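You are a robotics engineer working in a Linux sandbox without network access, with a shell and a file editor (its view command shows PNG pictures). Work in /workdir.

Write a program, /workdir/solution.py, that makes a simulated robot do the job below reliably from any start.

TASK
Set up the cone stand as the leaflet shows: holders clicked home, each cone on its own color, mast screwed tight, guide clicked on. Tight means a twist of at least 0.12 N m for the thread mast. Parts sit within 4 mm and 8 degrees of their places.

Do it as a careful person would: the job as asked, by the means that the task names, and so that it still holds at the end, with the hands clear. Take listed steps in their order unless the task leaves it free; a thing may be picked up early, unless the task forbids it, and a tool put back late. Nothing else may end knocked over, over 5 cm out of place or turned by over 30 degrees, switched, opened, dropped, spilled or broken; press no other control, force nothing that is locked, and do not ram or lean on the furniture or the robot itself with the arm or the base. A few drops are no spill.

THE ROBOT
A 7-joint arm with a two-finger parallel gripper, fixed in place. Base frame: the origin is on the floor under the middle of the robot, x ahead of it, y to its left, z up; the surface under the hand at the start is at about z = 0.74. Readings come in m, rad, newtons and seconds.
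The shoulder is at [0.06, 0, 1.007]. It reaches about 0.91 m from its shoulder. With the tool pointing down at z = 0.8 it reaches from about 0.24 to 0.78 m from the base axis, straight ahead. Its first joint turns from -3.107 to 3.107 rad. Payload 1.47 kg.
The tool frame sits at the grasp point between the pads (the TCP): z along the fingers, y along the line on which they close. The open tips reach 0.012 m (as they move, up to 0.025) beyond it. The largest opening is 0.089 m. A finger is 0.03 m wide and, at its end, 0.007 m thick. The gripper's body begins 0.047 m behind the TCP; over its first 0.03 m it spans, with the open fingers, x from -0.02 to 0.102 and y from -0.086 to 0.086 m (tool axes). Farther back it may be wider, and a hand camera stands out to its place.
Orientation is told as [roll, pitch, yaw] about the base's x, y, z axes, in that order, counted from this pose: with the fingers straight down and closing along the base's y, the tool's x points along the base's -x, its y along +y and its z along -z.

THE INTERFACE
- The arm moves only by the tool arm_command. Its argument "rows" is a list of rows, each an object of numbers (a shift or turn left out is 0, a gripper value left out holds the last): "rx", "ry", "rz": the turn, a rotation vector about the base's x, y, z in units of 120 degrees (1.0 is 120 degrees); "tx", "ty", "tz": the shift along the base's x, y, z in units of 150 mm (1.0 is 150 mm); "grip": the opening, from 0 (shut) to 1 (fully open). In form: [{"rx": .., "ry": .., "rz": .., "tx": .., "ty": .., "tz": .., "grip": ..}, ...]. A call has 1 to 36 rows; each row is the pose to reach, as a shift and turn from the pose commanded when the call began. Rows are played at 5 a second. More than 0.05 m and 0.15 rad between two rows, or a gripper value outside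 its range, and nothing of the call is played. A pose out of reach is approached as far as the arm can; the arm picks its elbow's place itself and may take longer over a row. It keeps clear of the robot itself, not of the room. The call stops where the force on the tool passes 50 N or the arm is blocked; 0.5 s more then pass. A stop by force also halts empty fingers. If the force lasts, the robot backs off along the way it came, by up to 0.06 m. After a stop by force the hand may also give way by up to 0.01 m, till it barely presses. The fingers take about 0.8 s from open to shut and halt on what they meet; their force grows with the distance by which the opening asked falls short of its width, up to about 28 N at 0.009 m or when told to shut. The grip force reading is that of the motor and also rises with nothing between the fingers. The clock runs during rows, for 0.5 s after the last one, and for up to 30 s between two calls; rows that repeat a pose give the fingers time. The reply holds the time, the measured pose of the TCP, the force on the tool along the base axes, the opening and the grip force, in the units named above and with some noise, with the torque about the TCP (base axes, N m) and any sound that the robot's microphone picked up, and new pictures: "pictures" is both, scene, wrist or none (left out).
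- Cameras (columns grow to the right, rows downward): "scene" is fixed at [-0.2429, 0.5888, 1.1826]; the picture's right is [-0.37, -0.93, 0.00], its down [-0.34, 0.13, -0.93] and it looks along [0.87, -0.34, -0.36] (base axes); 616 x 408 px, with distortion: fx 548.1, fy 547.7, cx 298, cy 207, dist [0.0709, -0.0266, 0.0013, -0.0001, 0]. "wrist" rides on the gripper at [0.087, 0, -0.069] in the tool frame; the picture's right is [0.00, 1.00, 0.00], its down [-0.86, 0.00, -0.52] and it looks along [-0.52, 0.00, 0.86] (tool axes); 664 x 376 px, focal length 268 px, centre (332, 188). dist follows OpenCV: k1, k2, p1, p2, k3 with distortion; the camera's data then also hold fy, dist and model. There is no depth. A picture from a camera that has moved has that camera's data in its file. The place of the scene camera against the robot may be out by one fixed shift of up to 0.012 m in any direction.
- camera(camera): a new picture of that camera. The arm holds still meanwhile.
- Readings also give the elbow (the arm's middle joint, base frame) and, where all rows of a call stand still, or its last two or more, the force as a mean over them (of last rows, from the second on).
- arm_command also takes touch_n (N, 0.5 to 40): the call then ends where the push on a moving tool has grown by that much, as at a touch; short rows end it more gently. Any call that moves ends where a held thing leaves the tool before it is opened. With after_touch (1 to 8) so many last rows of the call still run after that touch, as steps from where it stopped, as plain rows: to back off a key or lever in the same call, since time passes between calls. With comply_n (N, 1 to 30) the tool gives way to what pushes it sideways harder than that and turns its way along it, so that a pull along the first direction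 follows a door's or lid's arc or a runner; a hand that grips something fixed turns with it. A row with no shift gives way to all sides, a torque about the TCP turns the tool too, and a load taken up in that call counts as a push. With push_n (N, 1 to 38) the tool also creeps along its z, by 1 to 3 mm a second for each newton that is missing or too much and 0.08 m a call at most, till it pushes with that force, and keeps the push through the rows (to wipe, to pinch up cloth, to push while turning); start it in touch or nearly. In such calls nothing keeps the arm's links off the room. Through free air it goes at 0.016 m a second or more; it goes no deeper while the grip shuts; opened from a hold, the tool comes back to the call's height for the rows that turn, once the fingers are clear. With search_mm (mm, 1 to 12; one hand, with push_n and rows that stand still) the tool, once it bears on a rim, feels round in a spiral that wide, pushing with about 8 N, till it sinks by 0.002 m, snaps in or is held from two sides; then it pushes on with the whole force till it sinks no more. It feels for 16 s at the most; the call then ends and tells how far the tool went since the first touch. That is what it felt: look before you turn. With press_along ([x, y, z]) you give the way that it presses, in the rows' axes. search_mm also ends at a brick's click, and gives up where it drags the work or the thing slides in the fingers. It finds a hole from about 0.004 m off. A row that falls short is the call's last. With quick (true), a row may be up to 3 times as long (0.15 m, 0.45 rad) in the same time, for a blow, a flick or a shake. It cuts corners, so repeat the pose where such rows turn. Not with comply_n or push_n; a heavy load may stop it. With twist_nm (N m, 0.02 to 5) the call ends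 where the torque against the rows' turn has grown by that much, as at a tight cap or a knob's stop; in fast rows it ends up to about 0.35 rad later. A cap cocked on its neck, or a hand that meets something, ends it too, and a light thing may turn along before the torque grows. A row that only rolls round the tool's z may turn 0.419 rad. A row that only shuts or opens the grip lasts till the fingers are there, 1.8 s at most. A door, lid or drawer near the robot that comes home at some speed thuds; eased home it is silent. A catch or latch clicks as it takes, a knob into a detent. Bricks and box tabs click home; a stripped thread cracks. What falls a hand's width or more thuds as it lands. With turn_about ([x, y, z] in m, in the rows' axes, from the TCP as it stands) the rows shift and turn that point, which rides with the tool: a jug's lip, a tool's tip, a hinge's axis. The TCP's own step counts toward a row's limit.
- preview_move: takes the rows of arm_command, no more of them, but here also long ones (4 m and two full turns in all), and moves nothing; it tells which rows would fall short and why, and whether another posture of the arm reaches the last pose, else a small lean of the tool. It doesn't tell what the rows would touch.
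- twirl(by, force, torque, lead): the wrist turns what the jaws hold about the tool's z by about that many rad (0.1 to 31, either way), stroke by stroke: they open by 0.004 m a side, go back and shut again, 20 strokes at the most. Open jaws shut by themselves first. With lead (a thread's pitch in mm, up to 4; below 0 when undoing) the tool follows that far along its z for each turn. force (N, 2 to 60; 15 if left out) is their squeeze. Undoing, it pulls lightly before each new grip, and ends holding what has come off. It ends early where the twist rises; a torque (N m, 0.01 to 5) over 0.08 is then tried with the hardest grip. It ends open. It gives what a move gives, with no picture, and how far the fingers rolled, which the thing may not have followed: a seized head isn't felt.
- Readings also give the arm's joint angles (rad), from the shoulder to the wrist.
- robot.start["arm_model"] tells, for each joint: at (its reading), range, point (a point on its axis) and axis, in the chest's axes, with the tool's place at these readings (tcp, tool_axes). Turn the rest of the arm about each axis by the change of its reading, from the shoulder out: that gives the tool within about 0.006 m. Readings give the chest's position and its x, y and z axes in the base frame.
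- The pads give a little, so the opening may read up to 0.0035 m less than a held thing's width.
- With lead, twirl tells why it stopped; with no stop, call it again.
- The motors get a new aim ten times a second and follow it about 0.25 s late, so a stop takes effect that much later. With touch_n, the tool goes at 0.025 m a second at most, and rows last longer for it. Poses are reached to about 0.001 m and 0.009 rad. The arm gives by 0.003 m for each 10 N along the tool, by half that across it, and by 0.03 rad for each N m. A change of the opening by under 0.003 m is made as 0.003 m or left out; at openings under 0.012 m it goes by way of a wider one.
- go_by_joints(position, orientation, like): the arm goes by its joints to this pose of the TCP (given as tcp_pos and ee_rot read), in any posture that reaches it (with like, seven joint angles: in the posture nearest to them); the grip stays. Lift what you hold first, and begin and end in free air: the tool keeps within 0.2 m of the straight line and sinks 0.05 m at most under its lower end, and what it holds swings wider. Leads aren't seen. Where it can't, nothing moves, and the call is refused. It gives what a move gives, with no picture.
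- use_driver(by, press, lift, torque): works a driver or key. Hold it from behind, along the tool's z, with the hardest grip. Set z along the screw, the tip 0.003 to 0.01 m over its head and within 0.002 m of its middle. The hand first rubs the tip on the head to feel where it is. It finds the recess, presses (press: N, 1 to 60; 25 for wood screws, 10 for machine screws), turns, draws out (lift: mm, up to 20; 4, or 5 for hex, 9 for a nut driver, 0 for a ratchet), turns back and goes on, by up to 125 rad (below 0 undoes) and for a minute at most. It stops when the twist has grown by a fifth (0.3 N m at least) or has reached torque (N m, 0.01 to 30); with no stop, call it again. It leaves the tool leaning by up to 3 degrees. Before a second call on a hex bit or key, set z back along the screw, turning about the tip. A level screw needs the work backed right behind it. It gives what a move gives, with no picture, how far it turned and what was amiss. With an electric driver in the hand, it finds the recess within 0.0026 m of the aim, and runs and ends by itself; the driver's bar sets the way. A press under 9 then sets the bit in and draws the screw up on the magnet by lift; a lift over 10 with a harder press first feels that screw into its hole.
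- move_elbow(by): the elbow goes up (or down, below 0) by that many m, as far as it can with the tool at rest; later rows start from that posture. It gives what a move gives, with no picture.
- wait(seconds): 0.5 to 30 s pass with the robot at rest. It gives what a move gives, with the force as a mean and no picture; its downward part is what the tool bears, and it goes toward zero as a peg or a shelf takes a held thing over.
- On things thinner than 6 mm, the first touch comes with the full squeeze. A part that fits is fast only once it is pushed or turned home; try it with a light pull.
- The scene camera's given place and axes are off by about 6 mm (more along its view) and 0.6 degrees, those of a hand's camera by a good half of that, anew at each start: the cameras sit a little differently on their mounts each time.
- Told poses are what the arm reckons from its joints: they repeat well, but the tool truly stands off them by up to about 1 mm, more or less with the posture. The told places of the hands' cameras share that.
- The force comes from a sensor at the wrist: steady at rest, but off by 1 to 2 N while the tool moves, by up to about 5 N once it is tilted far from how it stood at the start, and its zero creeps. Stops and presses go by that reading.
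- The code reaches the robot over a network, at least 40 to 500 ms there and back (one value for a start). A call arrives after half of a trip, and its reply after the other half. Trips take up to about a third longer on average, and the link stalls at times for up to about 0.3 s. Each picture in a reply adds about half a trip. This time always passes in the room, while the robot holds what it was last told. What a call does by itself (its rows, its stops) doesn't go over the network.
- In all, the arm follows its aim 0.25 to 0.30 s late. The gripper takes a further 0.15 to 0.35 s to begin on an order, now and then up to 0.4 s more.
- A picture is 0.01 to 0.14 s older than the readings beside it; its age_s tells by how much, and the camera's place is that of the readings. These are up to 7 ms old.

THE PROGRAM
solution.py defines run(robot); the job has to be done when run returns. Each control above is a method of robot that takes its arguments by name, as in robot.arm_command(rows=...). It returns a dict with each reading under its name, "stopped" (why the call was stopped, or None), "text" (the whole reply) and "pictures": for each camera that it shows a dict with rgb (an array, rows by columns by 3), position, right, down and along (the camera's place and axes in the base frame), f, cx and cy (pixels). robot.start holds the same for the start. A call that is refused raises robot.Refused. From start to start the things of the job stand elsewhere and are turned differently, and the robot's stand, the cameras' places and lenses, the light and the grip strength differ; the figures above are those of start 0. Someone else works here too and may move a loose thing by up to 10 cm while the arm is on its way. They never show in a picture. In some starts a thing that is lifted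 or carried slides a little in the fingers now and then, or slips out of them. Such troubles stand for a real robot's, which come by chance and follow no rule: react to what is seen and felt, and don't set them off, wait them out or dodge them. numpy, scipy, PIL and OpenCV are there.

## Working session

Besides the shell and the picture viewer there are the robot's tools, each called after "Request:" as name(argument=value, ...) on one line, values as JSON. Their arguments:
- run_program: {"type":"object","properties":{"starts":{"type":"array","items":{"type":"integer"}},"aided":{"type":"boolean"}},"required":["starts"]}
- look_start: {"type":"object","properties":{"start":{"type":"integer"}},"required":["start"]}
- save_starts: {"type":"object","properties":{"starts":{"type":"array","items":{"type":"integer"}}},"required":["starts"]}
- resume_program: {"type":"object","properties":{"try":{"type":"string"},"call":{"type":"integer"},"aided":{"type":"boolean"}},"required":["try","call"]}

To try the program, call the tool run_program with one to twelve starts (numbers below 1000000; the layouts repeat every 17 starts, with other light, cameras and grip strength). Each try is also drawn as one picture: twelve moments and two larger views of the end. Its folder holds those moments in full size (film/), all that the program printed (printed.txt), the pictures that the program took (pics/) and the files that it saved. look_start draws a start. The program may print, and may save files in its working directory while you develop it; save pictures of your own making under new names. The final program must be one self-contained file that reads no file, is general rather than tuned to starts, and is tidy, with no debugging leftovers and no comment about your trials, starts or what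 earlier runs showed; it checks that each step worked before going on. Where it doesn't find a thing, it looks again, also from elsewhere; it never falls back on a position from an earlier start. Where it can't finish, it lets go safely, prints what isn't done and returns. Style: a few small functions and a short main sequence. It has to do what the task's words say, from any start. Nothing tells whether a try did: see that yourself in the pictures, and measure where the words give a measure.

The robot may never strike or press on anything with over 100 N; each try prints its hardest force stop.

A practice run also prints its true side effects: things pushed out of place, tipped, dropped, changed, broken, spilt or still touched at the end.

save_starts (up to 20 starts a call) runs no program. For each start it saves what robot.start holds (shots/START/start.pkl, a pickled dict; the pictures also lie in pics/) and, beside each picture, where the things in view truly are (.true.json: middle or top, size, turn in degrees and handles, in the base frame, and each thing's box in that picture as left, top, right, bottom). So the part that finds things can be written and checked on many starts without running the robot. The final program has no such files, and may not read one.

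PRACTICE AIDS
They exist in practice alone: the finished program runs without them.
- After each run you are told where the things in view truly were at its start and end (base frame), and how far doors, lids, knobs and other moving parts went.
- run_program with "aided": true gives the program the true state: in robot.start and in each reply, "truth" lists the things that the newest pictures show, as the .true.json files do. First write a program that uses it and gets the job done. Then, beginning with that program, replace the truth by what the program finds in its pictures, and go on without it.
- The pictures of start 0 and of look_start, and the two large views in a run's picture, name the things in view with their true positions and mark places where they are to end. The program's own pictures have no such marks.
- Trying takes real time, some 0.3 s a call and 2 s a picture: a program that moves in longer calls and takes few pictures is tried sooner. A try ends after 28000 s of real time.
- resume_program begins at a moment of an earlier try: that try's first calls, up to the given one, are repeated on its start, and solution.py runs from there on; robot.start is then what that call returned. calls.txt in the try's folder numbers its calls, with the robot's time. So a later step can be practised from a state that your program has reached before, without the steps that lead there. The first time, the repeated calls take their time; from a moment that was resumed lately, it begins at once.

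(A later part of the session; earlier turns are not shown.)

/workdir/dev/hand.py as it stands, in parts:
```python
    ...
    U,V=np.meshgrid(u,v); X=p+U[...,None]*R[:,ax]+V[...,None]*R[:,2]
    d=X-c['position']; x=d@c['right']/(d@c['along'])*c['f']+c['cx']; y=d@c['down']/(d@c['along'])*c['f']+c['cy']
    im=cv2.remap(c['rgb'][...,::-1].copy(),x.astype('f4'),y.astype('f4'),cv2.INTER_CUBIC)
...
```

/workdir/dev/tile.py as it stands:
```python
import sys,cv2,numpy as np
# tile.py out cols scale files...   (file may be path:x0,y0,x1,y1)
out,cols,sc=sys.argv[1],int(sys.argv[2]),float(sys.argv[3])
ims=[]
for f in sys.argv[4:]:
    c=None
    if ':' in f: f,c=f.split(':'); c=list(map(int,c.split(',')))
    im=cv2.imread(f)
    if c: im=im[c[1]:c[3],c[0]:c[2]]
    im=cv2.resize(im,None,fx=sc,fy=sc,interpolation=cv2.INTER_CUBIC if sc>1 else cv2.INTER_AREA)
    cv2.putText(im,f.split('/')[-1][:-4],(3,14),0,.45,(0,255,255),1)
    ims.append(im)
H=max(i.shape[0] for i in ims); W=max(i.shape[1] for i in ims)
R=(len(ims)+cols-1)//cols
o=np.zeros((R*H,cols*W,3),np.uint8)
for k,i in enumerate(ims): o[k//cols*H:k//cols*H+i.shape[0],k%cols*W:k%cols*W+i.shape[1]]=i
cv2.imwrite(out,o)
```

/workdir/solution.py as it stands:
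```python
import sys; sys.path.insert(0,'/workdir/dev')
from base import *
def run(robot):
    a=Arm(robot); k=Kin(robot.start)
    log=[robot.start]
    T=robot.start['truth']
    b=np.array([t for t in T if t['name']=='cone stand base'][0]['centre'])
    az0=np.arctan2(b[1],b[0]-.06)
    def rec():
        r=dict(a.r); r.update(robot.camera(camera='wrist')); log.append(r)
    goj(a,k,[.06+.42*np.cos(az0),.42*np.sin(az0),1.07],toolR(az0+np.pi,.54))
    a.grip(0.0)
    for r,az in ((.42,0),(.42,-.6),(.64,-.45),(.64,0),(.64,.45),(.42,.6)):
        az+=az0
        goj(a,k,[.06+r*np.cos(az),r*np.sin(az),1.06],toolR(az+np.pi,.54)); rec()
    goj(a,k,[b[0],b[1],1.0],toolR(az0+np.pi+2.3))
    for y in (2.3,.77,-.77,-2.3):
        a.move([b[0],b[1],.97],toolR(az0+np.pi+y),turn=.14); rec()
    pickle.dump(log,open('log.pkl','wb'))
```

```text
truly, at the start (base frame, m): cone stand base middle [0.413, 0.383, 0.765], turned -140.0 degrees; yellow serger cone middle [0.373, 0.185, 0.787], turned -60.0 degrees; green serger cone middle [0.743, 0.106, 0.787], turned 167.0 degrees; red serger cone middle [0.338, 0.566, 0.787], turned -21.0 degrees; blue serger cone middle [0.202, 0.489, 0.787], turned -45.0 degrees; thread mast middle [0.703, 0.245, 0.835], turned -122.0 degrees; thread guide middle [0.589, 0.181, 0.754], turned -86.0 degrees; cone holder middle [0.24, 0.35, 0.755], turned 101.0 degrees; cone holder middle [0.463, 0.551, 0.755], turned -72.0 degrees; cone holder middle [0.58, 0.446, 0.755], turned -93.0 degrees; cone holder middle [0.675, 0.05, 0.755], turned 65.0 degrees; leaflet middle [0.676, 0.576, 0.873], turned -40.0 degrees
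truly, at the end (base frame, m): cone stand base middle [0.413, 0.383, 0.765], turned -140.0 degrees; yellow serger cone middle [0.373, 0.185, 0.787], turned -60.0 degrees; green serger cone middle [0.743, 0.106, 0.787], turned 167.0 degrees; red serger cone middle [0.338, 0.566, 0.787], turned -21.0 degrees; blue serger cone middle [0.202, 0.489, 0.787], turned -45.0 degrees; thread mast middle [0.703, 0.245, 0.835], turned -122.0 degrees; thread guide middle [0.589, 0.181, 0.754], turned -86.0 degrees; cone holder middle [0.24, 0.35, 0.755], turned 101.0 degrees; cone holder middle [0.463, 0.551, 0.755], turned -72.0 degrees; cone holder middle [0.58, 0.446, 0.755], turned -93.0 degrees; cone holder middle [0.675, 0.05, 0.755], turned 65.0 degrees; leaflet middle [0.676, 0.576, 0.873], turned -40.0 degrees; mast block middle [0.703, 0.245, 0.76], turned -32.0 degrees
1 goj [0.345 0.309 1.07 ] ik [ 0.83 -0.6   0.    2.49 -0.    0.7   0.  ] 0.0001 got [0.805, -0.595, 0.019, 2.492, 0.016, 0.705, -0.014] err [0.1 0.1 0. ] None 3.5
2 grip 0.0 0.0 22.2 [0.2, 0.2, 0.1]
3 goj [0.345 0.309 1.06 ] ik [ 0.83 -0.59  0.    2.52 -0.    0.67  0.  ] 0.0001 got [0.805, -0.59, 0.021, 2.519, 0.016, 0.675, -0.016] err [0.4 0.4 0.1] None 6.8
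4 goj [0.469 0.094 1.06 ] ik [ 0.23 -0.59  0.    2.52 -0.    0.67  0.  ] 0.0001 got [0.225, -0.593, -0.002, 2.52, 0.007, 0.674, -0.01] err [ 0.1 -0.3 -0.4] None 9.1
5 goj [0.655 0.235 1.06 ] ik [ 0.38  0.17  0.    1.78 -0.    0.65  0.  ] 0.0 got [0.302, 0.173, 0.082, 1.773, -0.024, 0.661, 0.017] err [0.1 0.9 0.3] None 11.4
6 goj [0.494 0.471 1.06 ] ik [ 0.83  0.17  0.    1.78 -0.    0.65  0.  ] 0.0 got [0.792, 0.168, 0.04, 1.785, -0.016, 0.646, 0.014] err [-1.1  0.8 -0.3] None 13.4
7 goj [0.246 0.612 1.06 ] ik [ 1.28  0.17  0.    1.78 -0.    0.65  0.  ] 0.0 got [1.29, 0.169, -0.01, 1.78, -0.007, 0.651, 0.012] err [-1.7  0.8  0.1] None 15.4
8 goj [0.121 0.416 1.06 ] ik [ 1.43 -0.59  0.    2.52 -0.    0.67  0.  ] 0.0001 got [1.391, -0.593, 0.031, 2.52, 0.028, 0.674, -0.014] err [-0.1  0.1 -0.1] None 17.7
9 goj [0.413 0.383 1.   ] ik [ 0.83  0.15 -0.    1.76 -0.    1.23 -2.3 ] 0.0001 got [0.894, 0.155, -0.075, 1.756, 0.014, 1.236, -2.311] err [ 0.4 -0.5  0.2] None 21.7
10 move [0.413 0.383 0.97 ] err [-0.7  0.3 -0.5] 0.26 None F [0.1, 0.1, -0.1] w 0.0 21.6 q [0.789, 0.164, 0.044, 1.834, -0.01, 1.14, -2.29]
11 move [0.413 0.383 0.97 ] err [-0.3  0.6  0.4] 0.22 None F [-0.2, 0.2, -0.2] w 0.0 22.1 q [0.853, 0.166, -0.028, 1.829, 0.002, 1.143, -0.773]
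12 move [0.413 0.383 0.97 ] err [0.5 0.  0.4] 0.26 None F [-0.3, 0.0, -0.3] w 0.0 22.1 q [0.92, 0.166, -0.101, 1.831, 0.017, 1.141, 0.757]
13 move [0.413 0.383 0.97 ] err [ 0.1  0.  -0.2] 0.21 None F [-0.1, -0.1, 0.1] w 0.0 21.9 q [1.073, 0.171, -0.264, 1.833, 0.047, 1.141, 2.267]

start 10: the program ran to its end; ended at 33 s after 23 calls; force stops 0; side effects: none; picture: runs/005_start10/film.png
truly, at the start (base frame, m): cone stand base middle [0.596, 0.294, 0.765], turned 138.0 degrees; yellow serger cone middle [0.645, 0.112, 0.787], turned -19.0 degrees; green serger cone middle [0.811, 0.215, 0.787], turned -133.0 degrees; red serger cone middle [0.467, 0.444, 0.787], turned 75.0 degrees; blue serger cone middle [0.53, 0.137, 0.787], turned -105.0 degrees; thread mast middle [0.849, 0.115, 0.835], turned -148.0 degrees; thread guide middle [0.754, -0.01, 0.754], turned 38.0 degrees; cone holder middle [0.358, 0.27, 0.755], turned 128.0 degrees; cone holder middle [0.511, 0.539, 0.755], turned 111.0 degrees; cone holder middle [0.411, 0.496, 0.755], turned 51.0 degrees; cone holder middle [0.607, 0.019, 0.755], turned -130.0 degrees
truly, at the end (base frame, m): cone stand base middle [0.596, 0.294, 0.765], turned 138.0 degrees; yellow serger cone middle [0.645, 0.112, 0.787], turned -19.0 degrees; green serger cone middle [0.811, 0.215, 0.787], turned -133.0 degrees; red serger cone middle [0.467, 0.444, 0.787], turned 75.0 degrees; blue serger cone middle [0.53, 0.137, 0.787], turned -105.0 degrees; thread mast middle [0.849, 0.115, 0.835], turned -148.0 degrees; thread guide middle [0.754, -0.01, 0.754], turned 38.0 degrees; cone holder middle [0.358, 0.27, 0.755], turned 128.0 degrees; cone holder middle [0.511, 0.539, 0.755],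 turned 111.0 degrees; cone holder middle [0.411, 0.496, 0.755], turned 51.0 degrees; cone holder middle [0.607, 0.019, 0.755], turned -130.0 degrees; leaflet middle [0.766, 0.516, 0.873], turned -48.0 degrees; mast block middle [0.849, 0.115, 0.76], turned -58.0 degrees
1 goj [0.428 0.202 1.07 ] ik [ 0.5  -0.6  -0.    2.49  0.    0.7  -0.  ] 0.0001 got [0.483, -0.595, 0.014, 2.491, 0.023, 0.709, -0.019] err [ 0.5 -0.3  0. ] None 3.1
2 grip 0.0 0.0 22.7 [0.1, 0.2, 0.2]
3 goj [0.428 0.202 1.06 ] ik [ 0.5  -0.59 -0.    2.52  0.    0.67 -0.  ] 0.0002 got [0.483, -0.59, 0.016, 2.515, 0.023, 0.679, -0.019] err [0.4 0.1 0.1] None 6.3
4 goj [ 0.478 -0.041  1.06 ] ik [-0.1  -0.59 -0.    2.52  0.    0.67 -0.  ] 0.0002 got [-0.098, -0.593, -0.002, 2.519, 0.002, 0.677, 0.0] err [-0.5  0.   0.2] None 8.1
5 goj [0.699 0.033 1.06 ] ik [ 0.05  0.17 -0.    1.78  0.    0.65 -0.  ] 0.0 got [-0.012, 0.168, 0.068, 1.778, -0.014, 0.656, 0.012] err [-0.4 -0.5  0.9] None 10.9
6 goj [0.621 0.308 1.06 ] ik [ 0.5   0.17 -0.    1.78  0.    0.65 -0.  ] 0.0 got [0.487, 0.168, 0.017, 1.78, 0.0, 0.656, -0.002] err [-1.4  0.9  0.4] None 12.6
7 goj [0.431 0.521 1.06 ] ik [ 0.95  0.17 -0.    1.78  0.    0.65 -0.  ] 0.0 got [0.927, 0.169, 0.021, 1.78, -0.009, 0.654, 0.005] err [ 2.3 -1.7 -0.7] None 15.0
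8 goj [0.25  0.375 1.06 ] ik [ 1.1  -0.59 -0.    2.52 -0.    0.67  0.  ] 0.0002 got [1.073, -0.59, 0.026, 2.515, 0.021, 0.679, -0.014] err [0.3 0.5 0.3] None 17.8
9 goj [0.596 0.294 1.   ] ik [ 0.5   0.49 -0.    1.29  0.    1.36 -2.3 ] 0.0001 got [0.506, 0.487, -0.007, 1.292, 0.003, 1.36, -2.3] err [0.3 0.  0. ] None 21.6
10 move [0.596 0.294 0.97 ] err [ 0.3  0.1 -0.5] 0.54 None F [-0.1, 0.2, 0.1] w 0.0 23.0 q [0.501, 0.499, 0.0, 1.358, 0.003, 1.288, -2.307]
11 move [0.596 0.294 0.97 ] err [-0.6  0.   0.1] 0.47 None F [-0.1, 0.2, 0.3] w 0.0 22.8 q [0.686, 0.508, -0.251, 1.36, 0.124, 1.295, -0.834]
12 move [0.596 0.294 0.97 ] err [ 0.5 -0.2  0.8] 0.12 None F [-0.2, -0.2, -0.1] w 0.0 22.7 q [0.862, 0.545, -0.504, 1.353, 0.265, 1.311, 0.62]
13 move [0.596 0.294 0.97 ] err [-0.3  0.3 -0.4] 0.04 None F [-0.1, -0.3, 0.3] w 0.0 23.2 q [1.031, 0.611, -0.764, 1.353, 0.421, 1.342, 2.063]

start 11: the program ran to its end; ended at 31 s after 23 calls; force stops 0; side effects: none; picture: runs/005_start11/film.png
truly, at the start (base frame, m): cone stand base middle [0.345, 0.343, 0.765], turned -49.0 degrees; yellow serger cone middle [0.425, 0.191, 0.787], turned -133.0 degrees; green serger cone middle [0.748, 0.3, 0.787], turned 113.0 degrees; red serger cone middle [0.173, 0.552, 0.787], turned 99.0 degrees; blue serger cone middle [0.521, 0.407, 0.787], turned 142.0 degrees; thread mast middle [0.578, 0.161, 0.835], turned -112.0 degrees; thread guide middle [0.589, 0.338, 0.754], turned -136.0 degrees; cone holder middle [0.208, 0.265, 0.755], turned -150.0 degrees; cone holder middle [0.329, 0.616, 0.755], turned -35.0 degrees; cone holder middle [0.252, 0.501, 0.755], turned 135.0 degrees; cone holder middle [0.358, 0.152, 0.755], turned 3.0 degrees; mast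 block middle [0.578, 0.161, 0.76], turned -22.0 degrees; leaflet middle [0.6, 0.598, 0.873], turned -54.0 degrees
truly, at the end (base frame, m): cone stand base middle [0.345, 0.343, 0.765], turned -49.0 degrees; yellow serger cone middle [0.425, 0.191, 0.787], turned -133.0 degrees; green serger cone middle [0.748, 0.3, 0.787], turned 113.0 degrees; red serger cone middle [0.173, 0.552, 0.787], turned 99.0 degrees; blue serger cone middle [0.521, 0.407, 0.787], turned 142.0 degrees; thread mast middle [0.578, 0.161, 0.835], turned -112.0 degrees; thread guide middle [0.589, 0.338, 0.754], turned -136.0 degrees; cone holder middle [0.208, 0.265, 0.755], turned -150.0 degrees; cone holder middle [0.329, 0.616, 0.755], turned -35.0 degrees; cone holder middle [0.252, 0.501, 0.755], turned 135.0 degrees; cone holder middle [0.358, 0.152, 0.755], turned 3.0 degrees; mast block middle [0.578, 0.161, 0.76], turned -22.0 degrees; leaflet middle [0.6, 0.598, 0.873], turned -54.0 degrees
1 goj [0.328 0.323 1.07 ] ik [ 0.88 -0.6   0.    2.49 -0.    0.7   0.  ] 0.0001 got [0.853, -0.599, 0.021, 2.496, 0.021, 0.702, -0.012] err [-0.1 -0.1  0. ] None 3.5
2 grip 0.0 0.0 19.8 [-0.1, -0.2, 0.1]
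3 goj [0.328 0.323 1.06 ] ik [ 0.88 -0.59  0.    2.52 -0.    0.67  0.  ] 0.0002 got [0.852, -0.593, 0.023, 2.52, 0.023, 0.672, -0.014] err [-0.  -0.   0.4] None 6.4
4 goj [0.464 0.115 1.06 ] ik [ 0.28 -0.59  0.    2.52 -0.    0.67  0.  ] 0.0002 got [0.272, -0.592, 0.003, 2.52, 0.009, 0.674, -0.009] err [ 0.5 -0.2  0. ] None 7.9
5 goj [0.642 0.265 1.06 ] ik [ 0.43  0.17 -0.    1.78 -0.    0.65  0.  ] 0.0 got [0.342, 0.166, 0.091, 1.785, -0.026, 0.651, 0.019] err [-0.9 -0.7  0. ] None 10.4
6 goj [0.469 0.492 1.06 ] ik [ 0.88  0.17  0.    1.78 -0.    0.65  0.  ] 0.0 got [0.887, 0.169, -0.012, 1.78, 0.0, 0.653, 0.002] err [ 1.1 -0.6  0.1] None 12.7
7 goj [0.214 0.621 1.06 ] ik [ 1.33  0.17  0.    1.78 -0.    0.65  0.  ] 0.0 got [1.279, 0.168, 0.051, 1.782, -0.014, 0.654, 0.005] err [-0.3 -1.1 -0.1] None 14.0
8 goj [0.099 0.418 1.06 ] ik [ 1.48 -0.59  0.    2.52 -0.    0.67  0.  ] 0.0002 got [1.452, -0.599, 0.016, 2.527, 0.028, 0.67, -0.028] err [ 1.4 -1.7 -0.8] None 15.7
9 goj [0.345 0.343 1.   ] ik [ 0.88 -0.1   0.    2.06  0.    1.18 -2.3 ] 0.0 got [0.925, -0.099, -0.045, 2.054, -0.003, 1.185, -2.295] err [0.  0.3 0.4] None 20.0
10 move [0.345 0.343 0.97 ] err [-0.8 -0.3 -0.6] 0.13 None F [0.0, -0.2, 0.1] w 0.0 20.5 q [0.922, -0.08, -0.042, 2.124, -0.003, 1.096, -2.297]
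11 move [0.345 0.343 0.97 ] err [0.5 0.3 0.4] 0.18 None F [0.0, -0.4, -0.1] w 0.0 19.9 q [0.841, -0.077, 0.035, 2.117, 0.003, 1.101, -0.777]
12 move [0.345 0.343 0.97 ] err [-0.4 -0.1  0.4] 0.27 None F [0.1, -0.4, 0.1] w 0.0 20.1 q [0.764, -0.082, 0.11, 2.122, 0.012, 1.098, 0.764]
13 move [0.345 0.343 0.97 ] err [ 0.5 -0.1 -0.3] 0.22 None F [-0.2, -0.3, 0.2] w 0.0 20.2 q [0.684, -0.082, 0.187, 2.124, 0.019, 1.094, 2.285]
```

```bash
cd /workdir; sed -i 's/^def run(robot):/def run(robot):\n    sys.stdout=open("dbg.txt","w")/' solution.py; python3 dev/tile.py dev/t.png 2 1 $(ls runs/005_start3/pics/*wrist.png | sed -n '2,9p')
```

```text
(no output)
```

Request:
run_program(starts=[12,13,14,15,16], aided=true)

```text
start 12: the program ran to its end; ended at 40 s after 23 calls; force stops 0; side effects: none; picture: runs/006_start12/film.png
truly, at the start (base frame, m): cone stand base middle [0.506, 0.239, 0.765], turned -45.0 degrees; yellow serger cone middle [0.637, 0.131, 0.787], turned 110.0 degrees; green serger cone middle [0.749, 0.034, 0.787], turned -146.0 degrees; red serger cone middle [0.508, 0.499, 0.787], turned 145.0 degrees; blue serger cone middle [0.395, 0.533, 0.787], turned 101.0 degrees; thread mast middle [0.851, 0.128, 0.835], turned -110.0 degrees; thread guide middle [0.763, 0.233, 0.754], turned -131.0 degrees; cone holder middle [0.377, 0.158, 0.755], turned -161.0 degrees; cone holder middle [0.348, 0.437, 0.755], turned 78.0 degrees; cone holder middle [0.443, 0.376, 0.755], turned -159.0 degrees; cone holder middle [0.669, 0.302, 0.755], turned 18.0 degrees
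truly, at the end (base frame, m): cone stand base middle [0.506, 0.239, 0.765], turned -45.0 degrees; yellow serger cone middle [0.637, 0.131, 0.787], turned 110.0 degrees; green serger cone middle [0.749, 0.034, 0.787], turned -146.0 degrees; red serger cone middle [0.508, 0.499, 0.787], turned 145.0 degrees; blue serger cone middle [0.395, 0.533, 0.787], turned 101.0 degrees; thread mast middle [0.851, 0.128, 0.835], turned -110.0 degrees; thread guide middle [0.763, 0.233, 0.754], turned -131.0 degrees; cone holder middle [0.377, 0.158, 0.755], turned -161.0 degrees; cone holder middle [0.348, 0.437, 0.755], turned 78.0 degrees; cone holder middle [0.443, 0.376, 0.755], turned -159.0 degrees; cone holder middle [0.669, 0.302, 0.755], turned 18.0 degrees; leaflet middle [0.829, 0.433, 0.873], turned -48.0 degrees; mast block middle [0.851, 0.128, 0.76], turned -20.0 degrees

start 13: the program ran to its end; ended at 34 s after 23 calls; force stops 0; side effects: none; picture: runs/006_start13/film.png
truly, at the start (base frame, m): cone stand base middle [0.51, 0.366, 0.765], turned -54.0 degrees; yellow serger cone middle [0.701, 0.411, 0.787], turned -172.0 degrees; green serger cone middle [0.582, 0.075, 0.787], turned -132.0 degrees; red serger cone middle [0.384, 0.609, 0.787], turned 147.0 degrees; blue serger cone middle [0.328, 0.466, 0.787], turned 73.0 degrees; thread mast middle [0.809, 0.26, 0.835], turned -157.0 degrees; thread guide middle [0.605, 0.208, 0.754], turned 140.0 degrees; cone holder middle [0.466, 0.189, 0.755], turned -22.0 degrees; cone holder middle [0.284, 0.349, 0.755], turned -29.0 degrees; cone holder middle [0.239, 0.522, 0.755], turned -22.0 degrees; cone holder middle [0.743, 0.174, 0.755], turned -22.0 degrees
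truly, at the end (base frame, m): cone stand base middle [0.51, 0.366, 0.765], turned -54.0 degrees; yellow serger cone middle [0.701, 0.411, 0.787], turned -172.0 degrees; green serger cone middle [0.582, 0.075, 0.787], turned -132.0 degrees; red serger cone middle [0.384, 0.609, 0.787], turned 147.0 degrees; blue serger cone middle [0.328, 0.466, 0.787], turned 73.0 degrees; thread mast middle [0.809, 0.26, 0.835], turned -157.0 degrees; thread guide middle [0.605, 0.208, 0.754], turned 140.0 degrees; cone holder middle [0.466, 0.189, 0.755], turned -22.0 degrees; cone holder middle [0.284, 0.349, 0.755], turned -29.0 degrees; cone holder middle [0.239, 0.522, 0.755], turned -22.0 degrees; cone holder middle [0.743, 0.174, 0.755], turned -22.0 degrees; leaflet middle [0.745, 0.615, 0.873], turned -43.0 degrees; mast block middle [0.809, 0.26, 0.76], turned -67.0 degrees

start 14: the program ran to its end; ended at 38 s after 23 calls; force stops 0; side effects: none; picture: runs/006_start14/film.png
truly, at the start (base frame, m): cone stand base middle [0.428, 0.262, 0.765], turned -46.0 degrees; yellow serger cone middle [0.746, 0.127, 0.787], turned 101.0 degrees; green serger cone middle [0.652, 0.032, 0.787], turned 149.0 degrees; red serger cone middle [0.184, 0.365, 0.787], turned -98.0 degrees; blue serger cone middle [0.36, 0.442, 0.787], turned -164.0 degrees; thread mast middle [0.602, 0.108, 0.835], turned -124.0 degrees; thread guide middle [0.683, 0.214, 0.754], turned -140.0 degrees; cone holder middle [0.339, 0.155, 0.755], turned -61.0 degrees; cone holder middle [0.262, 0.224, 0.755], turned -5.0 degrees; cone holder middle [0.598, 0.35, 0.755], turned -31.0 degrees; cone holder middle [0.466, 0.001, 0.755], turned -31.0 degrees
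truly, at the end (base frame, m): cone stand base middle [0.428, 0.262, 0.765], turned -46.0 degrees; yellow serger cone middle [0.746, 0.127, 0.787], turned 101.0 degrees; green serger cone middle [0.652, 0.032, 0.787], turned 149.0 degrees; red serger cone middle [0.184, 0.365, 0.787], turned -98.0 degrees; blue serger cone middle [0.36, 0.442, 0.787], turned -164.0 degrees; thread mast middle [0.602, 0.108, 0.835], turned -124.0 degrees; thread guide middle [0.683, 0.214, 0.754], turned -140.0 degrees; cone holder middle [0.339, 0.155, 0.755], turned -61.0 degrees; cone holder middle [0.262, 0.224, 0.755], turned -5.0 degrees; cone holder middle [0.598, 0.35, 0.755], turned -31.0 degrees; cone holder middle [0.466, 0.001, 0.755], turned -31.0 degrees; mast block middle [0.602, 0.108, 0.76], turned -34.0 degrees; leaflet middle [0.777, 0.377, 0.873], turned -43.0 degrees

start 15: the program ran to its end; ended at 30 s after 23 calls; force stops 0; side effects: none; picture: runs/006_start15/film.png
truly, at the start (base frame, m): cone stand base middle [0.415, 0.268, 0.765], turned -48.0 degrees; yellow serger cone middle [0.506, 0.134, 0.787], turned 31.0 degrees; green serger cone middle [0.594, -0.07, 0.787], turned -8.0 degrees; red serger cone middle [0.316, 0.426, 0.787], turned 159.0 degrees; blue serger cone middle [0.263, 0.52, 0.787], turned -98.0 degrees; thread mast middle [0.673, 0.128, 0.835], turned -133.0 degrees; thread guide middle [0.638, 0.229, 0.754], turned -136.0 degrees; cone holder middle [0.211, 0.405, 0.755], turned 145.0 degrees; cone holder middle [0.516, 0.379, 0.755], turned 119.0 degrees; cone holder middle [0.198, 0.31, 0.755], turned -113.0 degrees; cone holder middle [0.569, 0.045, 0.755], turned -68.0 degrees
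truly, at the end (base frame, m): cone stand base middle [0.415, 0.268, 0.765], turned -48.0 degrees; yellow serger cone middle [0.506, 0.134, 0.787], turned 31.0 degrees; green serger cone middle [0.594, -0.07, 0.787], turned -8.0 degrees; red serger cone middle [0.316, 0.426, 0.787], turned 159.0 degrees; blue serger cone middle [0.263, 0.52, 0.787], turned -98.0 degrees; thread mast middle [0.673, 0.128, 0.835], turned -133.0 degrees; thread guide middle [0.638, 0.229, 0.754], turned -136.0 degrees; cone holder middle [0.211, 0.405, 0.755], turned 145.0 degrees; cone holder middle [0.516, 0.379, 0.755], turned 119.0 degrees; cone holder middle [0.198, 0.31, 0.755], turned -113.0 degrees; cone holder middle [0.569, 0.045, 0.755], turned -68.0 degrees; leaflet middle [0.589, 0.548, 0.873], turned -38.0 degrees; mast block middle [0.673, 0.128, 0.76], turned -43.0 degrees

start 16: the program ran to its end; ended at 36 s after 23 calls; force stops 0; side effects: none; picture: runs/006_start16/film.png
truly, at the start (base frame, m): cone stand base middle [0.495, 0.196, 0.765], turned -47.0 degrees; yellow serger cone middle [0.732, -0.051, 0.787], turned 30.0 degrees; green serger cone middle [0.611, -0.034, 0.787], turned -143.0 degrees; red serger cone middle [0.226, 0.393, 0.787], turned -158.0 degrees; blue serger cone middle [0.588, 0.334, 0.787], turned 54.0 degrees; thread mast middle [0.781, 0.07, 0.835], turned -130.0 degrees; thread guide middle [0.693, 0.13, 0.754], turned -144.0 degrees; cone holder middle [0.243, 0.28, 0.755], turned 155.0 degrees; cone holder middle [0.442, 0.471, 0.755], turned -80.0 degrees; cone holder middle [0.4, 0.301, 0.755], turned -139.0 degrees; cone holder middle [0.513, 0.007, 0.755], turned -5.0 degrees; mast block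 middle [0.781, 0.069, 0.76], turned -40.0 degrees; thumb nut middle [0.735, -0.17, 0.747], turned -135.0 degrees; satin ribbon roll middle [0.806, -0.099, 0.752], turned -135.0 degrees
truly, at the end (base frame, m): cone stand base middle [0.495, 0.196, 0.765], turned -47.0 degrees; yellow serger cone middle [0.732, -0.051, 0.787], turned 30.0 degrees; green serger cone middle [0.611, -0.034, 0.787], turned -143.0 degrees; red serger cone middle [0.226, 0.393, 0.787], turned -158.0 degrees; blue serger cone middle [0.588, 0.334, 0.787], turned 54.0 degrees; thread mast middle [0.781, 0.07, 0.835], turned -130.0 degrees; thread guide middle [0.693, 0.13, 0.754], turned -144.0 degrees; cone holder middle [0.243, 0.28, 0.755], turned 155.0 degrees; cone holder middle [0.442, 0.471, 0.755], turned -80.0 degrees; cone holder middle [0.4, 0.301, 0.755], turned -139.0 degrees; cone holder middle [0.513, 0.007, 0.755], turned -5.0 degrees; leaflet middle [0.704, 0.47, 0.873], turned -35.0 degrees; mast block middle [0.781, 0.069, 0.76], turned -40.0 degrees
```

View /workdir/dev/t.png

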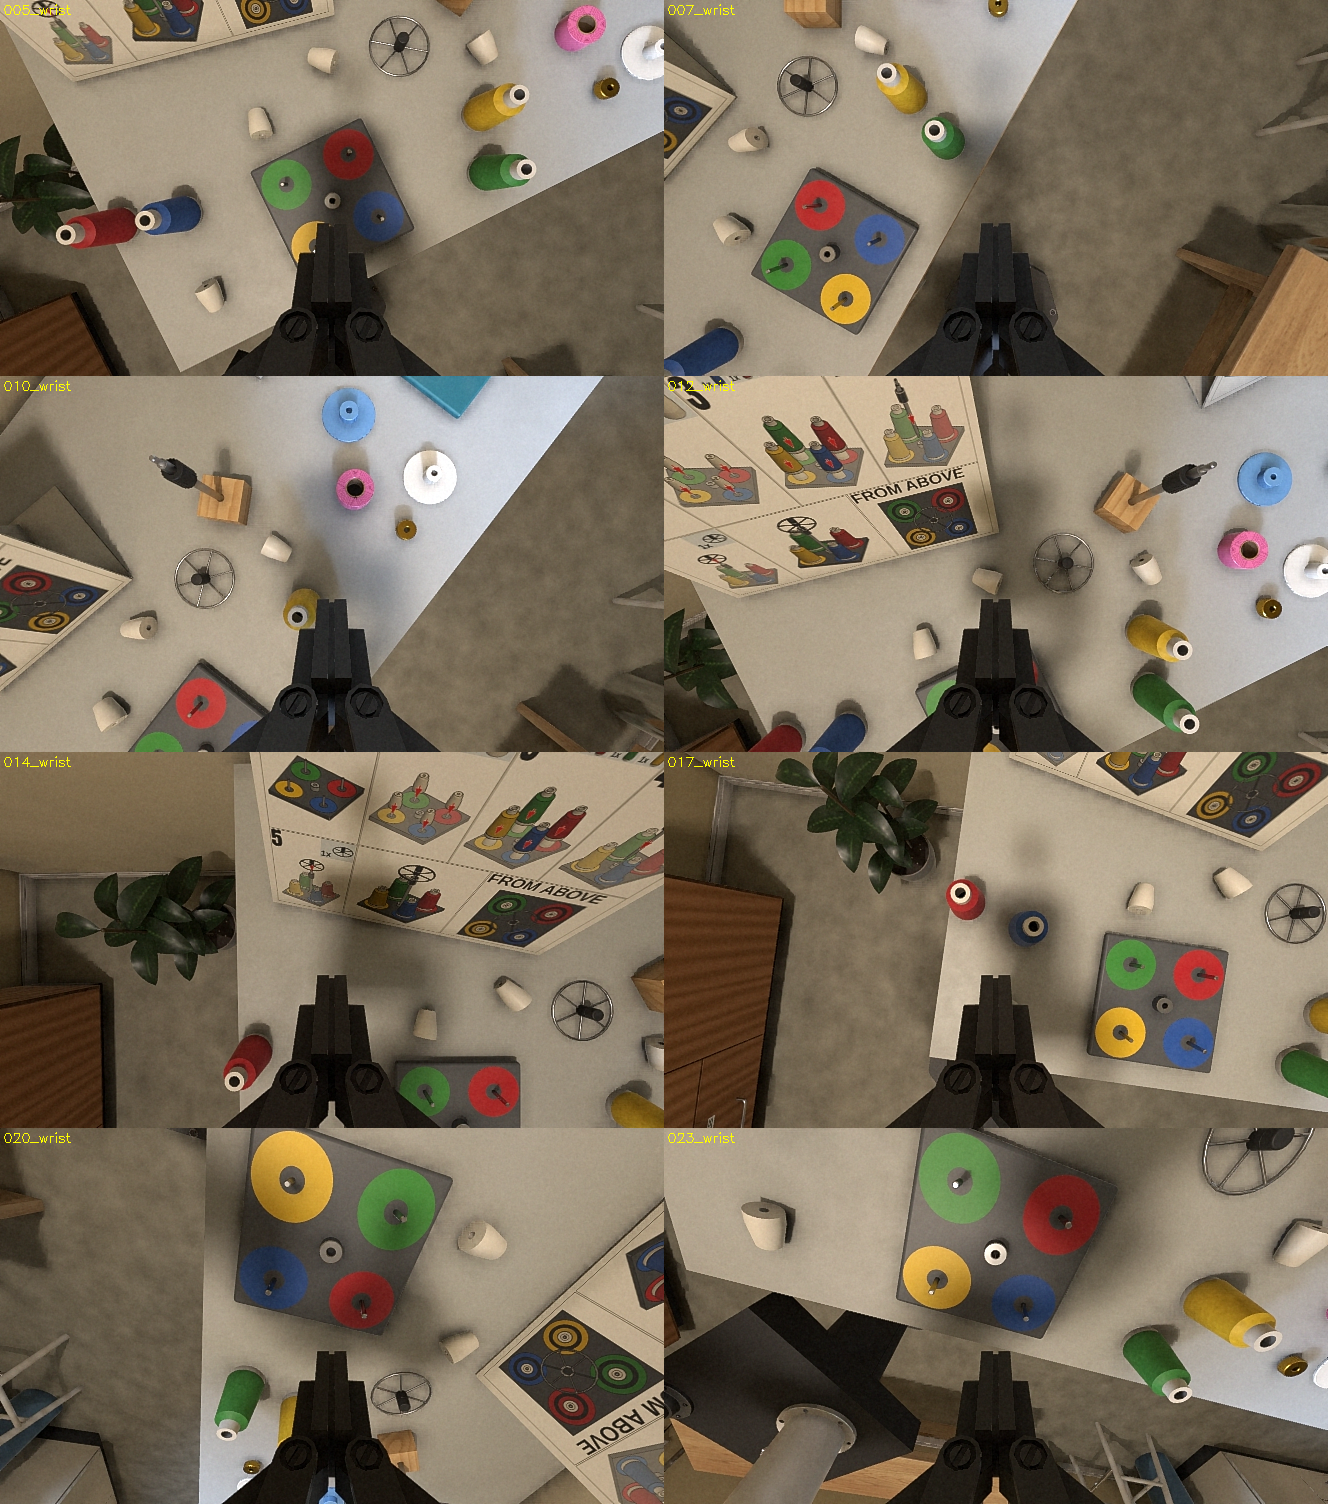

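```bash
cd /workdir; cat > dev/vis.py <<'E'
import numpy as np, cv2
from scipy.spatial.transform import Rotation
UP=np.array([0.,0,1]); TOOL_DOWN=np.diag([-1.,1,-1])
def turn(v): return Rotation.from_rotvec(v).as_matrix()
def unit(v): return v/(np.linalg.norm(v,axis=-1,keepdims=True)+1e-12)
def sample(image,uv):
    flat=uv.reshape(-1,2).astype('f4'); n=len(flat)
    flat=np.concatenate([flat,np.zeros((-n%256 or 256,2),'f4')]).reshape(-1,256,2)
    out=cv2.remap(image,flat,None,cv2.INTER_LINEAR)
    return out.reshape((-1,)+image.shape[2:])[:n].reshape(uv.shape[:-1]+image.shape[2:])
class View:
    def __init__(s,pic,mount,opening=0.):
        s.mount=mount
        s.place=np.array(pic['position'],float); s.axes=np.array([pic['right'],pic['down'],pic['along']],float).T
        s.f=pic['f']; s.c=np.array([pic['cx'],pic['cy']])-.5
        s.rgb=cv2.GaussianBlur(pic['rgb'].astype('f4'),(0,0),.7)
        r,g,b=np.moveaxis(s.rgb,2,0); luma=(r+g+b)/3
        ch=np.dstack([luma,1.5*(r-b),(r+b-2*g)*.7])
        light=cv2.GaussianBlur(luma,(0,0),5)[...,None]+20
        gx=cv2.Scharr(ch,-1,1,0)/32/light; gy=cv2.Scharr(ch,-1,0,1)/32/light
        s.T=np.dstack([(gx*gx).sum(2),(gx*gy).sum(2),(gy*gy).sum(2)])
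        s.free=np.ones(luma.shape,'f4'); s.free[:3]=s.free[-3:]=0; s.free[:,:3]=s.free[:,-3:]=0
        cv2.fillPoly(s.free,[np.array([[308,208],[356,208],[378,245],[385,310],[450,376],[214,376],[279,310],[286,245]])],0) if opening<.005 else None
    def pose(s,mount=None):
        m=s.mount if mount is None else mount
        return s.place+s.axes@m[:3],s.axes@turn(m[3:])
    def project(s,X,mount=None):
        eye,A=s.pose(mount); d=(X-eye)@A
        return s.c+s.f*d[...,:2]/np.maximum(d[...,2:],1e-3)
    def normals(s,X,T):
        uv=s.project(X); t=unit(s.project(X+1e-4*T)-uv)
        return uv,np.stack([-t[...,1],t[...,0]],-1)
    def edges(s,uv,n,reach):
        k=np.arange(-np.ceil(reach)-1,np.ceil(reach)+1.1,.5)
        T=sample(s.T,uv[:,None]+k[:,None]*n[:,None]); nx,ny=n[:,:1],n[:,1:]
        across=T[...,0]*nx*nx+2*T[...,1]*nx*ny+T[...,2]*ny*ny
        g=np.sqrt(np.maximum(2*across-T[...,0]-T[...,2],0))
        peak=(g[:,2:-2]>=g[:,1:-3])&(g[:,2:-2]>=g[:,3:-1])
        merit=peak*g[:,2:-2]/(g[:,2:-2]+.03)*np.exp(-.5*(k[2:-2]/reach*1.5)**2)
        i=merit.argmax(1)+2; j=np.arange(len(i))
        a,b,c=g[j,i-2],g[j,i],g[j,i+2]
        off=k[i]+np.clip(.5*(a-c)/np.minimum(a-2*b+c,-1e-6),-.6,.6)
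        return off,(merit.max(1)>0)*b**2/(b**2+.012**2)
def rings(rs,centres,n=48):
    a=np.arange(n)*2*np.pi/n; e=np.stack([np.cos(a),np.sin(a),0*a],1); t=np.cross(UP,e)
    return np.concatenate([c+r*e for r,c in zip(rs,centres)]),np.tile(t,(len(rs),1))
def lathe(profile,origin,axis,eye,n=32,m=6,skip=()):
    """profile rows: r,h"""
    d=eye-origin; eh=d@axis; u=unit(d-eh*axis); rho=d@u; v=np.cross(axis,u)
    X=[];T=[]
    a=(np.arange(n)+.5)*2*np.pi/n; e=np.outer(np.cos(a),u)+np.outer(np.sin(a),v)
    for i,(r,h) in enumerate(profile):
        if i in skip: continue
        X.append(origin+h*axis+r*e); T.append(np.cross(axis,e))
    ok=[np.ones(n*len(X),bool)]
    for (r0,h0),(r1,h1) in zip(profile[:-1],profile[1:]):
        if h1-h0>.003:
            c=(r0+(r1-r0)/(h1-h0)*(eh-h0))/max(rho,1e-6); t=(np.arange(m)[:,None]+.5)/m
            for sg in (1,-1):
                e=np.clip(c,-1,1)*u+sg*np.sqrt(max(1-c*c,0))*v
                X.append(origin+(h0+t*(h1-h0))*axis+(r0+t*(r1-r0))*e); T.append(np.tile(unit((h1-h0)*axis+(r1-r0)*e),(m,1))); ok.append(np.full(m,abs(c)<1))
    X=np.concatenate(X);T=np.concatenate(T); ok=np.concatenate(ok)
    ray=X[:,None]+unit(eye-X)[:,None]*np.array([.002,.005,.01,.02,.035,.06])[:,None]-origin
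    h=ray@axis; r=np.linalg.norm(ray-h[...,None]*axis,axis=-1)
    P=np.array(profile)
    inside=r<np.interp(h,P[:,1]+1e-6*np.arange(len(P)),P[:,0],0,0)-3e-4
    return X,T,ok&~inside.any(1)
def fit(views,model,x0,sigma,reaches=(6,4,3,2,2,1.5),calib=False,centre=None):
    x=np.array(x0,float); sigma=np.array(sigma,float); centre=x.copy() if centre is None else centre
    for reach in reaches:
        H=np.diag(np.ones(len(x))); g=(centre-x)/sigma; st=[]
        for v in views:
            def at(x):
                m=x[-6:] if calib else v.mount
                X,T,ok=model(x,v.pose(m)[0],v); return v.project(X,m),v.project(X+1e-4*T,m),ok
            uv,uv2,ok=at(x); t=unit(uv2-uv); n=np.stack([-t[:,1],t[:,0]],1)
            ok=ok&(sample(v.free,uv)>.99)
            if ok.sum()<5: continue
            off,w=v.edges(uv[ok],n[ok],reach)
            J=np.stack([((at(x+1e-3*sigma*e)[0]-uv)*n).sum(1)[ok]/1e-3 for e in np.eye(len(x))],1)
            w=w/(1+(off/(.4*reach))**2)
            H+=J.T@(J*w[:,None]); g+=J.T@(w*off); st.append((w.mean(),np.median(np.abs(off))))
        x+=sigma*np.linalg.solve(H,g)
    return x,np.array(st),sigma*np.sqrt(np.diag(np.linalg.inv(H)))
def draw(v,X,ok,im=None,sc=3,col=(0,255,255)):
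    if im is None: im=cv2.resize(v.rgb[...,::-1].astype('u1'),None,fx=sc,fy=sc,interpolation=cv2.INTER_CUBIC)
    for p in (v.project(X[ok])+.5)*sc-.5: cv2.circle(im,tuple(np.round(p).astype(int).clip(-999,9999).tolist()),1,col,-1)
    return im
E
cat > dev/data.py <<'E'
import pickle,glob,numpy as np
def load(s):
    L=pickle.load(open(glob.glob(f'/workdir/runs/00[56]_start{s}/log.pkl')[0],'rb'))
    T={}
    for r in L:
        for t in r['truth']: T[(t['name'],tuple(t['centre']))]=t
    return L,list(T.values())
E
cat > dev/calib.py <<'E'
import sys; sys.path.insert(0,'dev')
from vis import *; from data import *
np.set_printoptions(precision=2,suppress=True,linewidth=170)
def base(x,eye,v):
    R=turn([0,0,x[3]]); c=[x[:3]+R@[a*x[4],b*x[4],0] for a,b in((1,1),(-1,1),(-1,-1),(1,-1))]
    X,T=rings([x[5]]*4+[x[6]]*4+[x[7],x[8]],c+c+[x[:3]+x[9]*UP]*2)
    return X,T,np.ones(len(X),bool)
M={}
for s in range(17):
    L,T=load(s); b=[t for t in T if t['name']=='cone stand base'][0]
    mount=np.zeros(6)
    V=[View(r['pictures']['wrist'],mount) for r in L[1:]]
    x0=np.r_[b['centre'][:2],.756,np.radians(b['yaw']),.052,.0375,.011,.012,.005,.012,np.zeros(6)]
    sg=np.r_[.01,.01,.005,.05,.005,.005,.002,.002,.002,.005,[.004]*3,[.008]*3]
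    x,st,e=fit(V,base,x0,sg,(12,8,6,4,3,2,2,1.5),True)
    print(s,(x[:2]-x0[:2])*1000,'z %.1f'%(x[2]*1000),x[4:10]*1000,x[10:13]*1000,x[13:]*1000,'res',st[:,1].round(2).mean().round(2),st[-4:,1])
    M[s]=x
print(e*1000)
pickle.dump(M,open('dev/mounts.pkl','wb'))
E
time python3 dev/calib.py
```

```text
0 [ 0.18 -0.34] z 756.9 [52.05 38.17 11.54 11.76  3.93 13.08] [2.84 0.26 5.83] [ 1.71 -1.37  5.17] res 0.13 [0.14 0.12 0.17 0.11]
1 [-0.42 -0.74] z 756.5 [52.   38.09 11.61 11.67  4.13 13.07] [-2.3   0.2  -3.85] [-4.9   9.05  2.12] res 0.13 [0.14 0.09 0.14 0.12]
2 [ 0.87 -0.89] z 756.7 [52.08 38.14 11.63 11.63  4.31 13.14] [-0.81 -0.21 -8.48] [ 0.08 -1.31  0.49] res 0.12 [0.09 0.09 0.1  0.08]
3 [-1.68  0.34] z 756.5 [51.99 37.99 11.72 11.5   4.48 13.07] [ 0.13 -0.76  2.97] [ 1.25 -2.33  1.03] res 0.11 [0.11 0.08 0.08 0.11]
4 [-0.15 -0.19] z 756.4 [52.02 38.14 11.53 11.74 11.73 12.84] [ 0.89 -2.48  0.37] [ 3.27 -0.77  2.73] res 0.13 [0.12 0.09 0.13 0.11]
5 [-0.04 -1.05] z 757.5 [51.93 37.99 11.68 11.55  4.34 13.14] [-0.87  1.73 -6.05] [ 1.7  -3.45 -4.51] res 0.11 [0.1  0.08 0.08 0.09]
6 [0.49 0.37] z 757.4 [52.   38.15 11.51 11.63 11.57 12.31] [ 0.6  -3.39  2.39] [ 2.45 -0.04 -3.82] res 0.16 [0.14 0.14 0.17 0.2 ]
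7 [-0.29  0.59] z 755.5 [52.05 38.06 11.72 11.49  4.46 13.14] [-0.73 -0.84 -4.23] [-6.92 -4.77  3.92] res 0.17 [0.09 0.09 0.1  0.11]
8 [0.52 0.32] z 757.6 [52.   38.12 11.53 11.69  4.06 13.13] [0.41 4.73 3.32] [ 0.58 -0.46 11.01] res 0.14 [0.17 0.1  0.12 0.18]
9 [-0.39  0.36] z 757.1 [52.   38.13 11.56 12.17  5.22  3.14] [ 2.89 -0.95  8.27] [ 3.32 -2.28  2.5 ] res 0.16 [0.16 0.2  0.15 0.17]
10 [0.35 0.11] z 756.6 [52.01 38.14 11.54 11.73  4.07 13.17] [-2.46  1.62 -2.02] [ 3.56 -2.52  3.8 ] res 0.13 [0.16 0.11 0.08 0.12]
11 [-0.53 -0.32] z 756.7 [52.07 38.2  11.51 10.03  9.51  6.  ] [-0.06 -2.86 -1.  ] [ 4.31 -7.17 -2.28] res 0.22 [0.24 0.2  0.18 0.19]
12 [-0.33  0.91] z 757.2 [51.99 37.99 11.74 11.52  4.48 13.02] [0.46 0.87 3.83] [3.05 0.88 3.44] res 0.19 [0.13 0.11 0.18 0.11]
13 [ 0.81 -0.2 ] z 758.3 [52.03 38.06 11.7  11.53  4.39 13.19] [-0.84  1.64 -2.27] [-4.56 -2.92  5.07] res 0.12 [0.09 0.09 0.13 0.09]
14 [ 0.7  -1.15] z 756.5 [52.   37.98 11.75 11.44  4.59 13.25] [3.22 2.1  1.63] [ 3.49 -2.14  2.19] res 0.16 [0.1  0.08 0.08 0.1 ]
15 [-1.36  0.58] z 756.7 [52.03 38.03 11.76 11.47  4.59 13.23] [3.69 3.16 0.84] [ 2.36 -0.52 -0.17] res 0.21 [0.08 0.07 0.08 0.08]
16 [ 0.34 -0.97] z 757.3 [52.   38.09 11.62 11.66  4.1  13.11] [-2.02 -4.46  2.27] [-4.13  1.28 -2.51] res 0.11 [0.15 0.18 0.11 0.11]
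[0.04 0.03 0.18 0.47 0.03 0.04 0.03 0.06 0.06 0.15 0.09 0.29 0.22 0.68 0.25 0.18]
real	0m8.524s
user	0m8.162s
sys	0m0.220s
```

```bash
cd /workdir; cat > dev/dims.py <<'E'
import sys; sys.path.insert(0,'dev')
from vis import *; from data import *
np.set_printoptions(precision=1,suppress=True,linewidth=170)
M=pickle.load(open('dev/mounts.pkl','rb'))
def views(s):
    L,T=load(s); m=M[s][-6:]; V=[View(r['pictures']['wrist'],m) for r in L[1:]]
    if s==1:
        for run in ('003','004'):
            V+=[View(r['pictures']['wrist'],m,.08) for r in pickle.load(open(f'runs/{run}_start1/log.pkl','rb')) if 'wrist' in r['pictures']]
    return V,T
def crop(v,model,x,c,size=.07):
    X,T,ok=model(x,v.pose()[0],v); uv=v.project(c); d=np.linalg.norm(c-v.pose()[0]); h=size*v.f/d
    A=np.array([[110/h,0,110-uv[0]*110/h],[0,110/h,110-uv[1]*110/h]])
    im=cv2.warpAffine(v.rgb[...,::-1].astype('u1'),A,(220,220),flags=cv2.INTER_CUBIC)
    for p in v.project(X[ok])@A[:,:2].T+A[:,2]: cv2.circle(im,tuple(np.round(p).astype(int).clip(-999,999).tolist()),0,(0,0,255),-1)
    return im
def best(V,c,n=6):
    V=[v for v in V if sample(v.free,v.project(c)[None])[0]>.9 and (c-v.pose()[0])@v.axes[:,2]>0 and np.abs(v.project(c)-v.c).max()<300 and abs(v.project(c)[1]-188)<165]
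    return sorted(V,key=lambda v:np.linalg.norm(c-v.pose()[0]))[:n]
def holder(x,eye,v):
    a=np.array([np.cos(x[3])*np.cos(x[4]),np.sin(x[3])*np.cos(x[4]),-np.sin(x[4])])
    return lathe([(x[9],0),(x[5],0),(x[6],x[8]),(x[7],.04),(x[9],.04)],x[:3]-.02*a,a,eye,skip=(2,))
def cone(x,eye,v): return lathe([(x[3],0),(x[4],x[5]),(x[6],x[7]),(x[8],x[7]),(x[8],.094),(x[9],.094)],x[:3],UP,eye,skip=(1,))
def mast(x,eye,v): return lathe([(x[3],.04),(x[3],x[4]),(x[5],x[4]),(x[5],x[6]),(x[3],x[6]),(x[3],x[7]),(x[8],x[7]),(x[8],.179)],x[:3],UP,eye,skip=(0,))
def guide(x,eye,v):
    X,T,ok=lathe([(x[3],.003),(x[3],x[4])],x[:3],UP,eye)
    X2,T2=rings([x[5],x[6]],[x[:3]+.002*UP]*2)
    return np.r_[X,X2],np.r_[T,T2],np.r_[ok,np.ones(len(X2),bool)]
if __name__=='__main__':
  rows=[]
  for s in (1,3,14):
    V,T=views(s)
    for t in T:
        c=np.array(t['centre']); n=t['name']; W=best(V,c)
        if n=='cone holder':
            y=np.radians(t['yaw']); res=[]
            for k in range(4):
                x,st,e=fit(W,holder,np.r_[c,y+k*np.pi/2,.17,.0165,.016,.011,.01,.0035],[.002]*3+[.1,.03]+[.001]*3+[.004,.001]); res.append((st[:,0].mean()-st[:,1].mean(),k,x))
            _,k,x=max(res,key=lambda r:r[0]); m=holder; sz=.032
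            print(s,n,k,(x[:3]-c)*1000,np.degrees([x[3]-y,x[4]]),x[5:]*1000)
        elif 'serger' in n:
            x,st,e=fit(W,cone,np.r_[c[:2],.74,.0275,.0275,.006,.021,.08,.012,.0065],[.002]*10); m=cone; sz=.065
            print(s,n,(x[:3]-c)*1000,x[3:]*1000)
        elif n=='thread mast':
            x,st,e=fit(W,mast,np.r_[c[:2],.746,.005,.12,.011,.15,.165,.0035],[.002,.002,.0003]+[.002]*6); m=mast; sz=.045; c=c+[0,0,.06]
            print(s,n,(x[:3]-c)*1000,x[3:]*1000)
        elif n=='thread guide':
            x,st,e=fit(W,guide,np.r_[c[:2],.74,.0085,.028,.045,.0485],[.002,.002,.0005]+[.002]*4); m=guide; sz=.06
            print(s,n,(x[:3]-c)*1000,x[3:]*1000)
        else: continue
        if s==1 and (n!='cone holder' or c[0]>.42) and ('serger' not in n or 'green' in n): rows.append(np.hstack([crop(v,m,x,c,sz) for v in (W*6)[:6]]))
  cv2.imwrite('dev/t.png',np.vstack(rows))
E
python3 dev/dims.py
```

```text
1 yellow serger cone [ -0.3  -0.6 -47.2] [25.3 26.7  8.1 21.3 78.7 12.2  6.4]
1 green serger cone [ -0.3  -0.8 -48. ] [25.2 27.   9.5 20.4 79.2 12.1  6.4]
1 red serger cone [  0.1  -0.2 -47.3] [25.6 27.1  9.3 20.3 80.7 12.1  6.6]
1 blue serger cone [ -0.9  -1.  -47.5] [24.8 26.7  9.2 20.4 79.5 12.2  6.3]
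1 thread mast [  -1.    -1.6 -149.3] [  4.8 120.4  10.9 148.7 164.5   2.7]
1 thread guide [ -0.6  -0.7 -14.6] [ 8.7 26.3 45.  47.8]
1 cone holder 0 [-0.5 -0.8 -1. ] [-0.3  9.7] [16.4 16.6 11.1 13.3  3.8]
1 cone holder 0 [ 0.2 -0.9 -0.7] [-0.4  9.8] [16.2 16.5 10.8 13.1  3.8]
1 cone holder 0 [ 0.3 -1.   0.3] [-0.4  9.4] [16.2 16.5 10.3 13.8  4.2]
1 cone holder 0 [-0.5 -1.  -0.4] [0.2 9.9] [16.4 16.7 11.4 12.6  4. ]
3 yellow serger cone [ -1.7   0.5 -48.1] [23.1 26.8  8.7 21.1 78.5 11.9  6.5]
3 green serger cone [ -1.3   0.6 -48. ] [25.4 26.5  8.2 21.  79.3 12.   6.5]
3 red serger cone [ -0.8  -0.2 -47.1] [23.2 26.6  8.2 21.1 76.2 12.1  6.4]
3 blue serger cone [ -0.6  -0.1 -47.3] [24.9 26.5  8.  21.  76.3 12.2  6.4]
3 thread mast [  -1.    -0.  -149.4] [  5.  120.7  11.1 148.1 164.    2.3]
3 thread guide [ -1.6   0.4 -15.3] [ 8.6 26.9 45.8 47.9]
3 cone holder 0 [-1.2  0.  -0.9] [-0.  10.5] [16.1 16.4 10.8 12.9  4.1]
3 cone holder 0 [-1.6 -0.4 -0.4] [1.  8.9] [16.5 16.7 10.7 13.8  3.9]
3 cone holder 0 [-1.1 -0.1 -1.1] [-0.6  9.6] [16.1 16.2 10.6 13.3  3.9]
3 cone holder 0 [-1.5  0.  -1.5] [-0.5  8.7] [16.1 16.1 10.3 12.7  4.9]
14 yellow serger cone [  0.1  -0.8 -47.5] [25.6 26.6  7.6 21.2 76.8 12.   6.5]
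14 green serger cone [  0.6  -1.1 -47.7] [25.6 26.9  8.1 20.9 76.3 11.9  6.6]
14 red serger cone [  0.4  -1.2 -48. ] [25.6 26.6  7.3 21.  80.  12.1  6.6]
14 blue serger cone [  0.5  -1.3 -47.8] [22.9 26.7  8.7 21.  77.  11.9  6.5]
14 thread mast [   0.3   -0.9 -150. ] [  5.  121.5  11.1 149.4 165.    3.1]
14 thread guide [ -0.4  -0.5 -14.7] [ 8.6 27.8 45.2 47.7]
14 cone holder 0 [ 0.1 -1.3 -0.9] [ 0.2 10.2] [16.4 16.7 11.  12.5  4.1]
14 cone holder 0 [ 0.6 -0.4 -0.2] [-0.8 10.7] [16.1 16.  10.5 13.3  8.7]
14 cone holder 0 [ 0.8 -1.1 -0.5] [0.8 9.1] [16.2 16.2 10.3 14.1  4.1]
14 cone holder 0 [-0.4 -0.2 -0.1] [-0.  10.2] [16.1 16.8 11.2 11.8  4.2]
```

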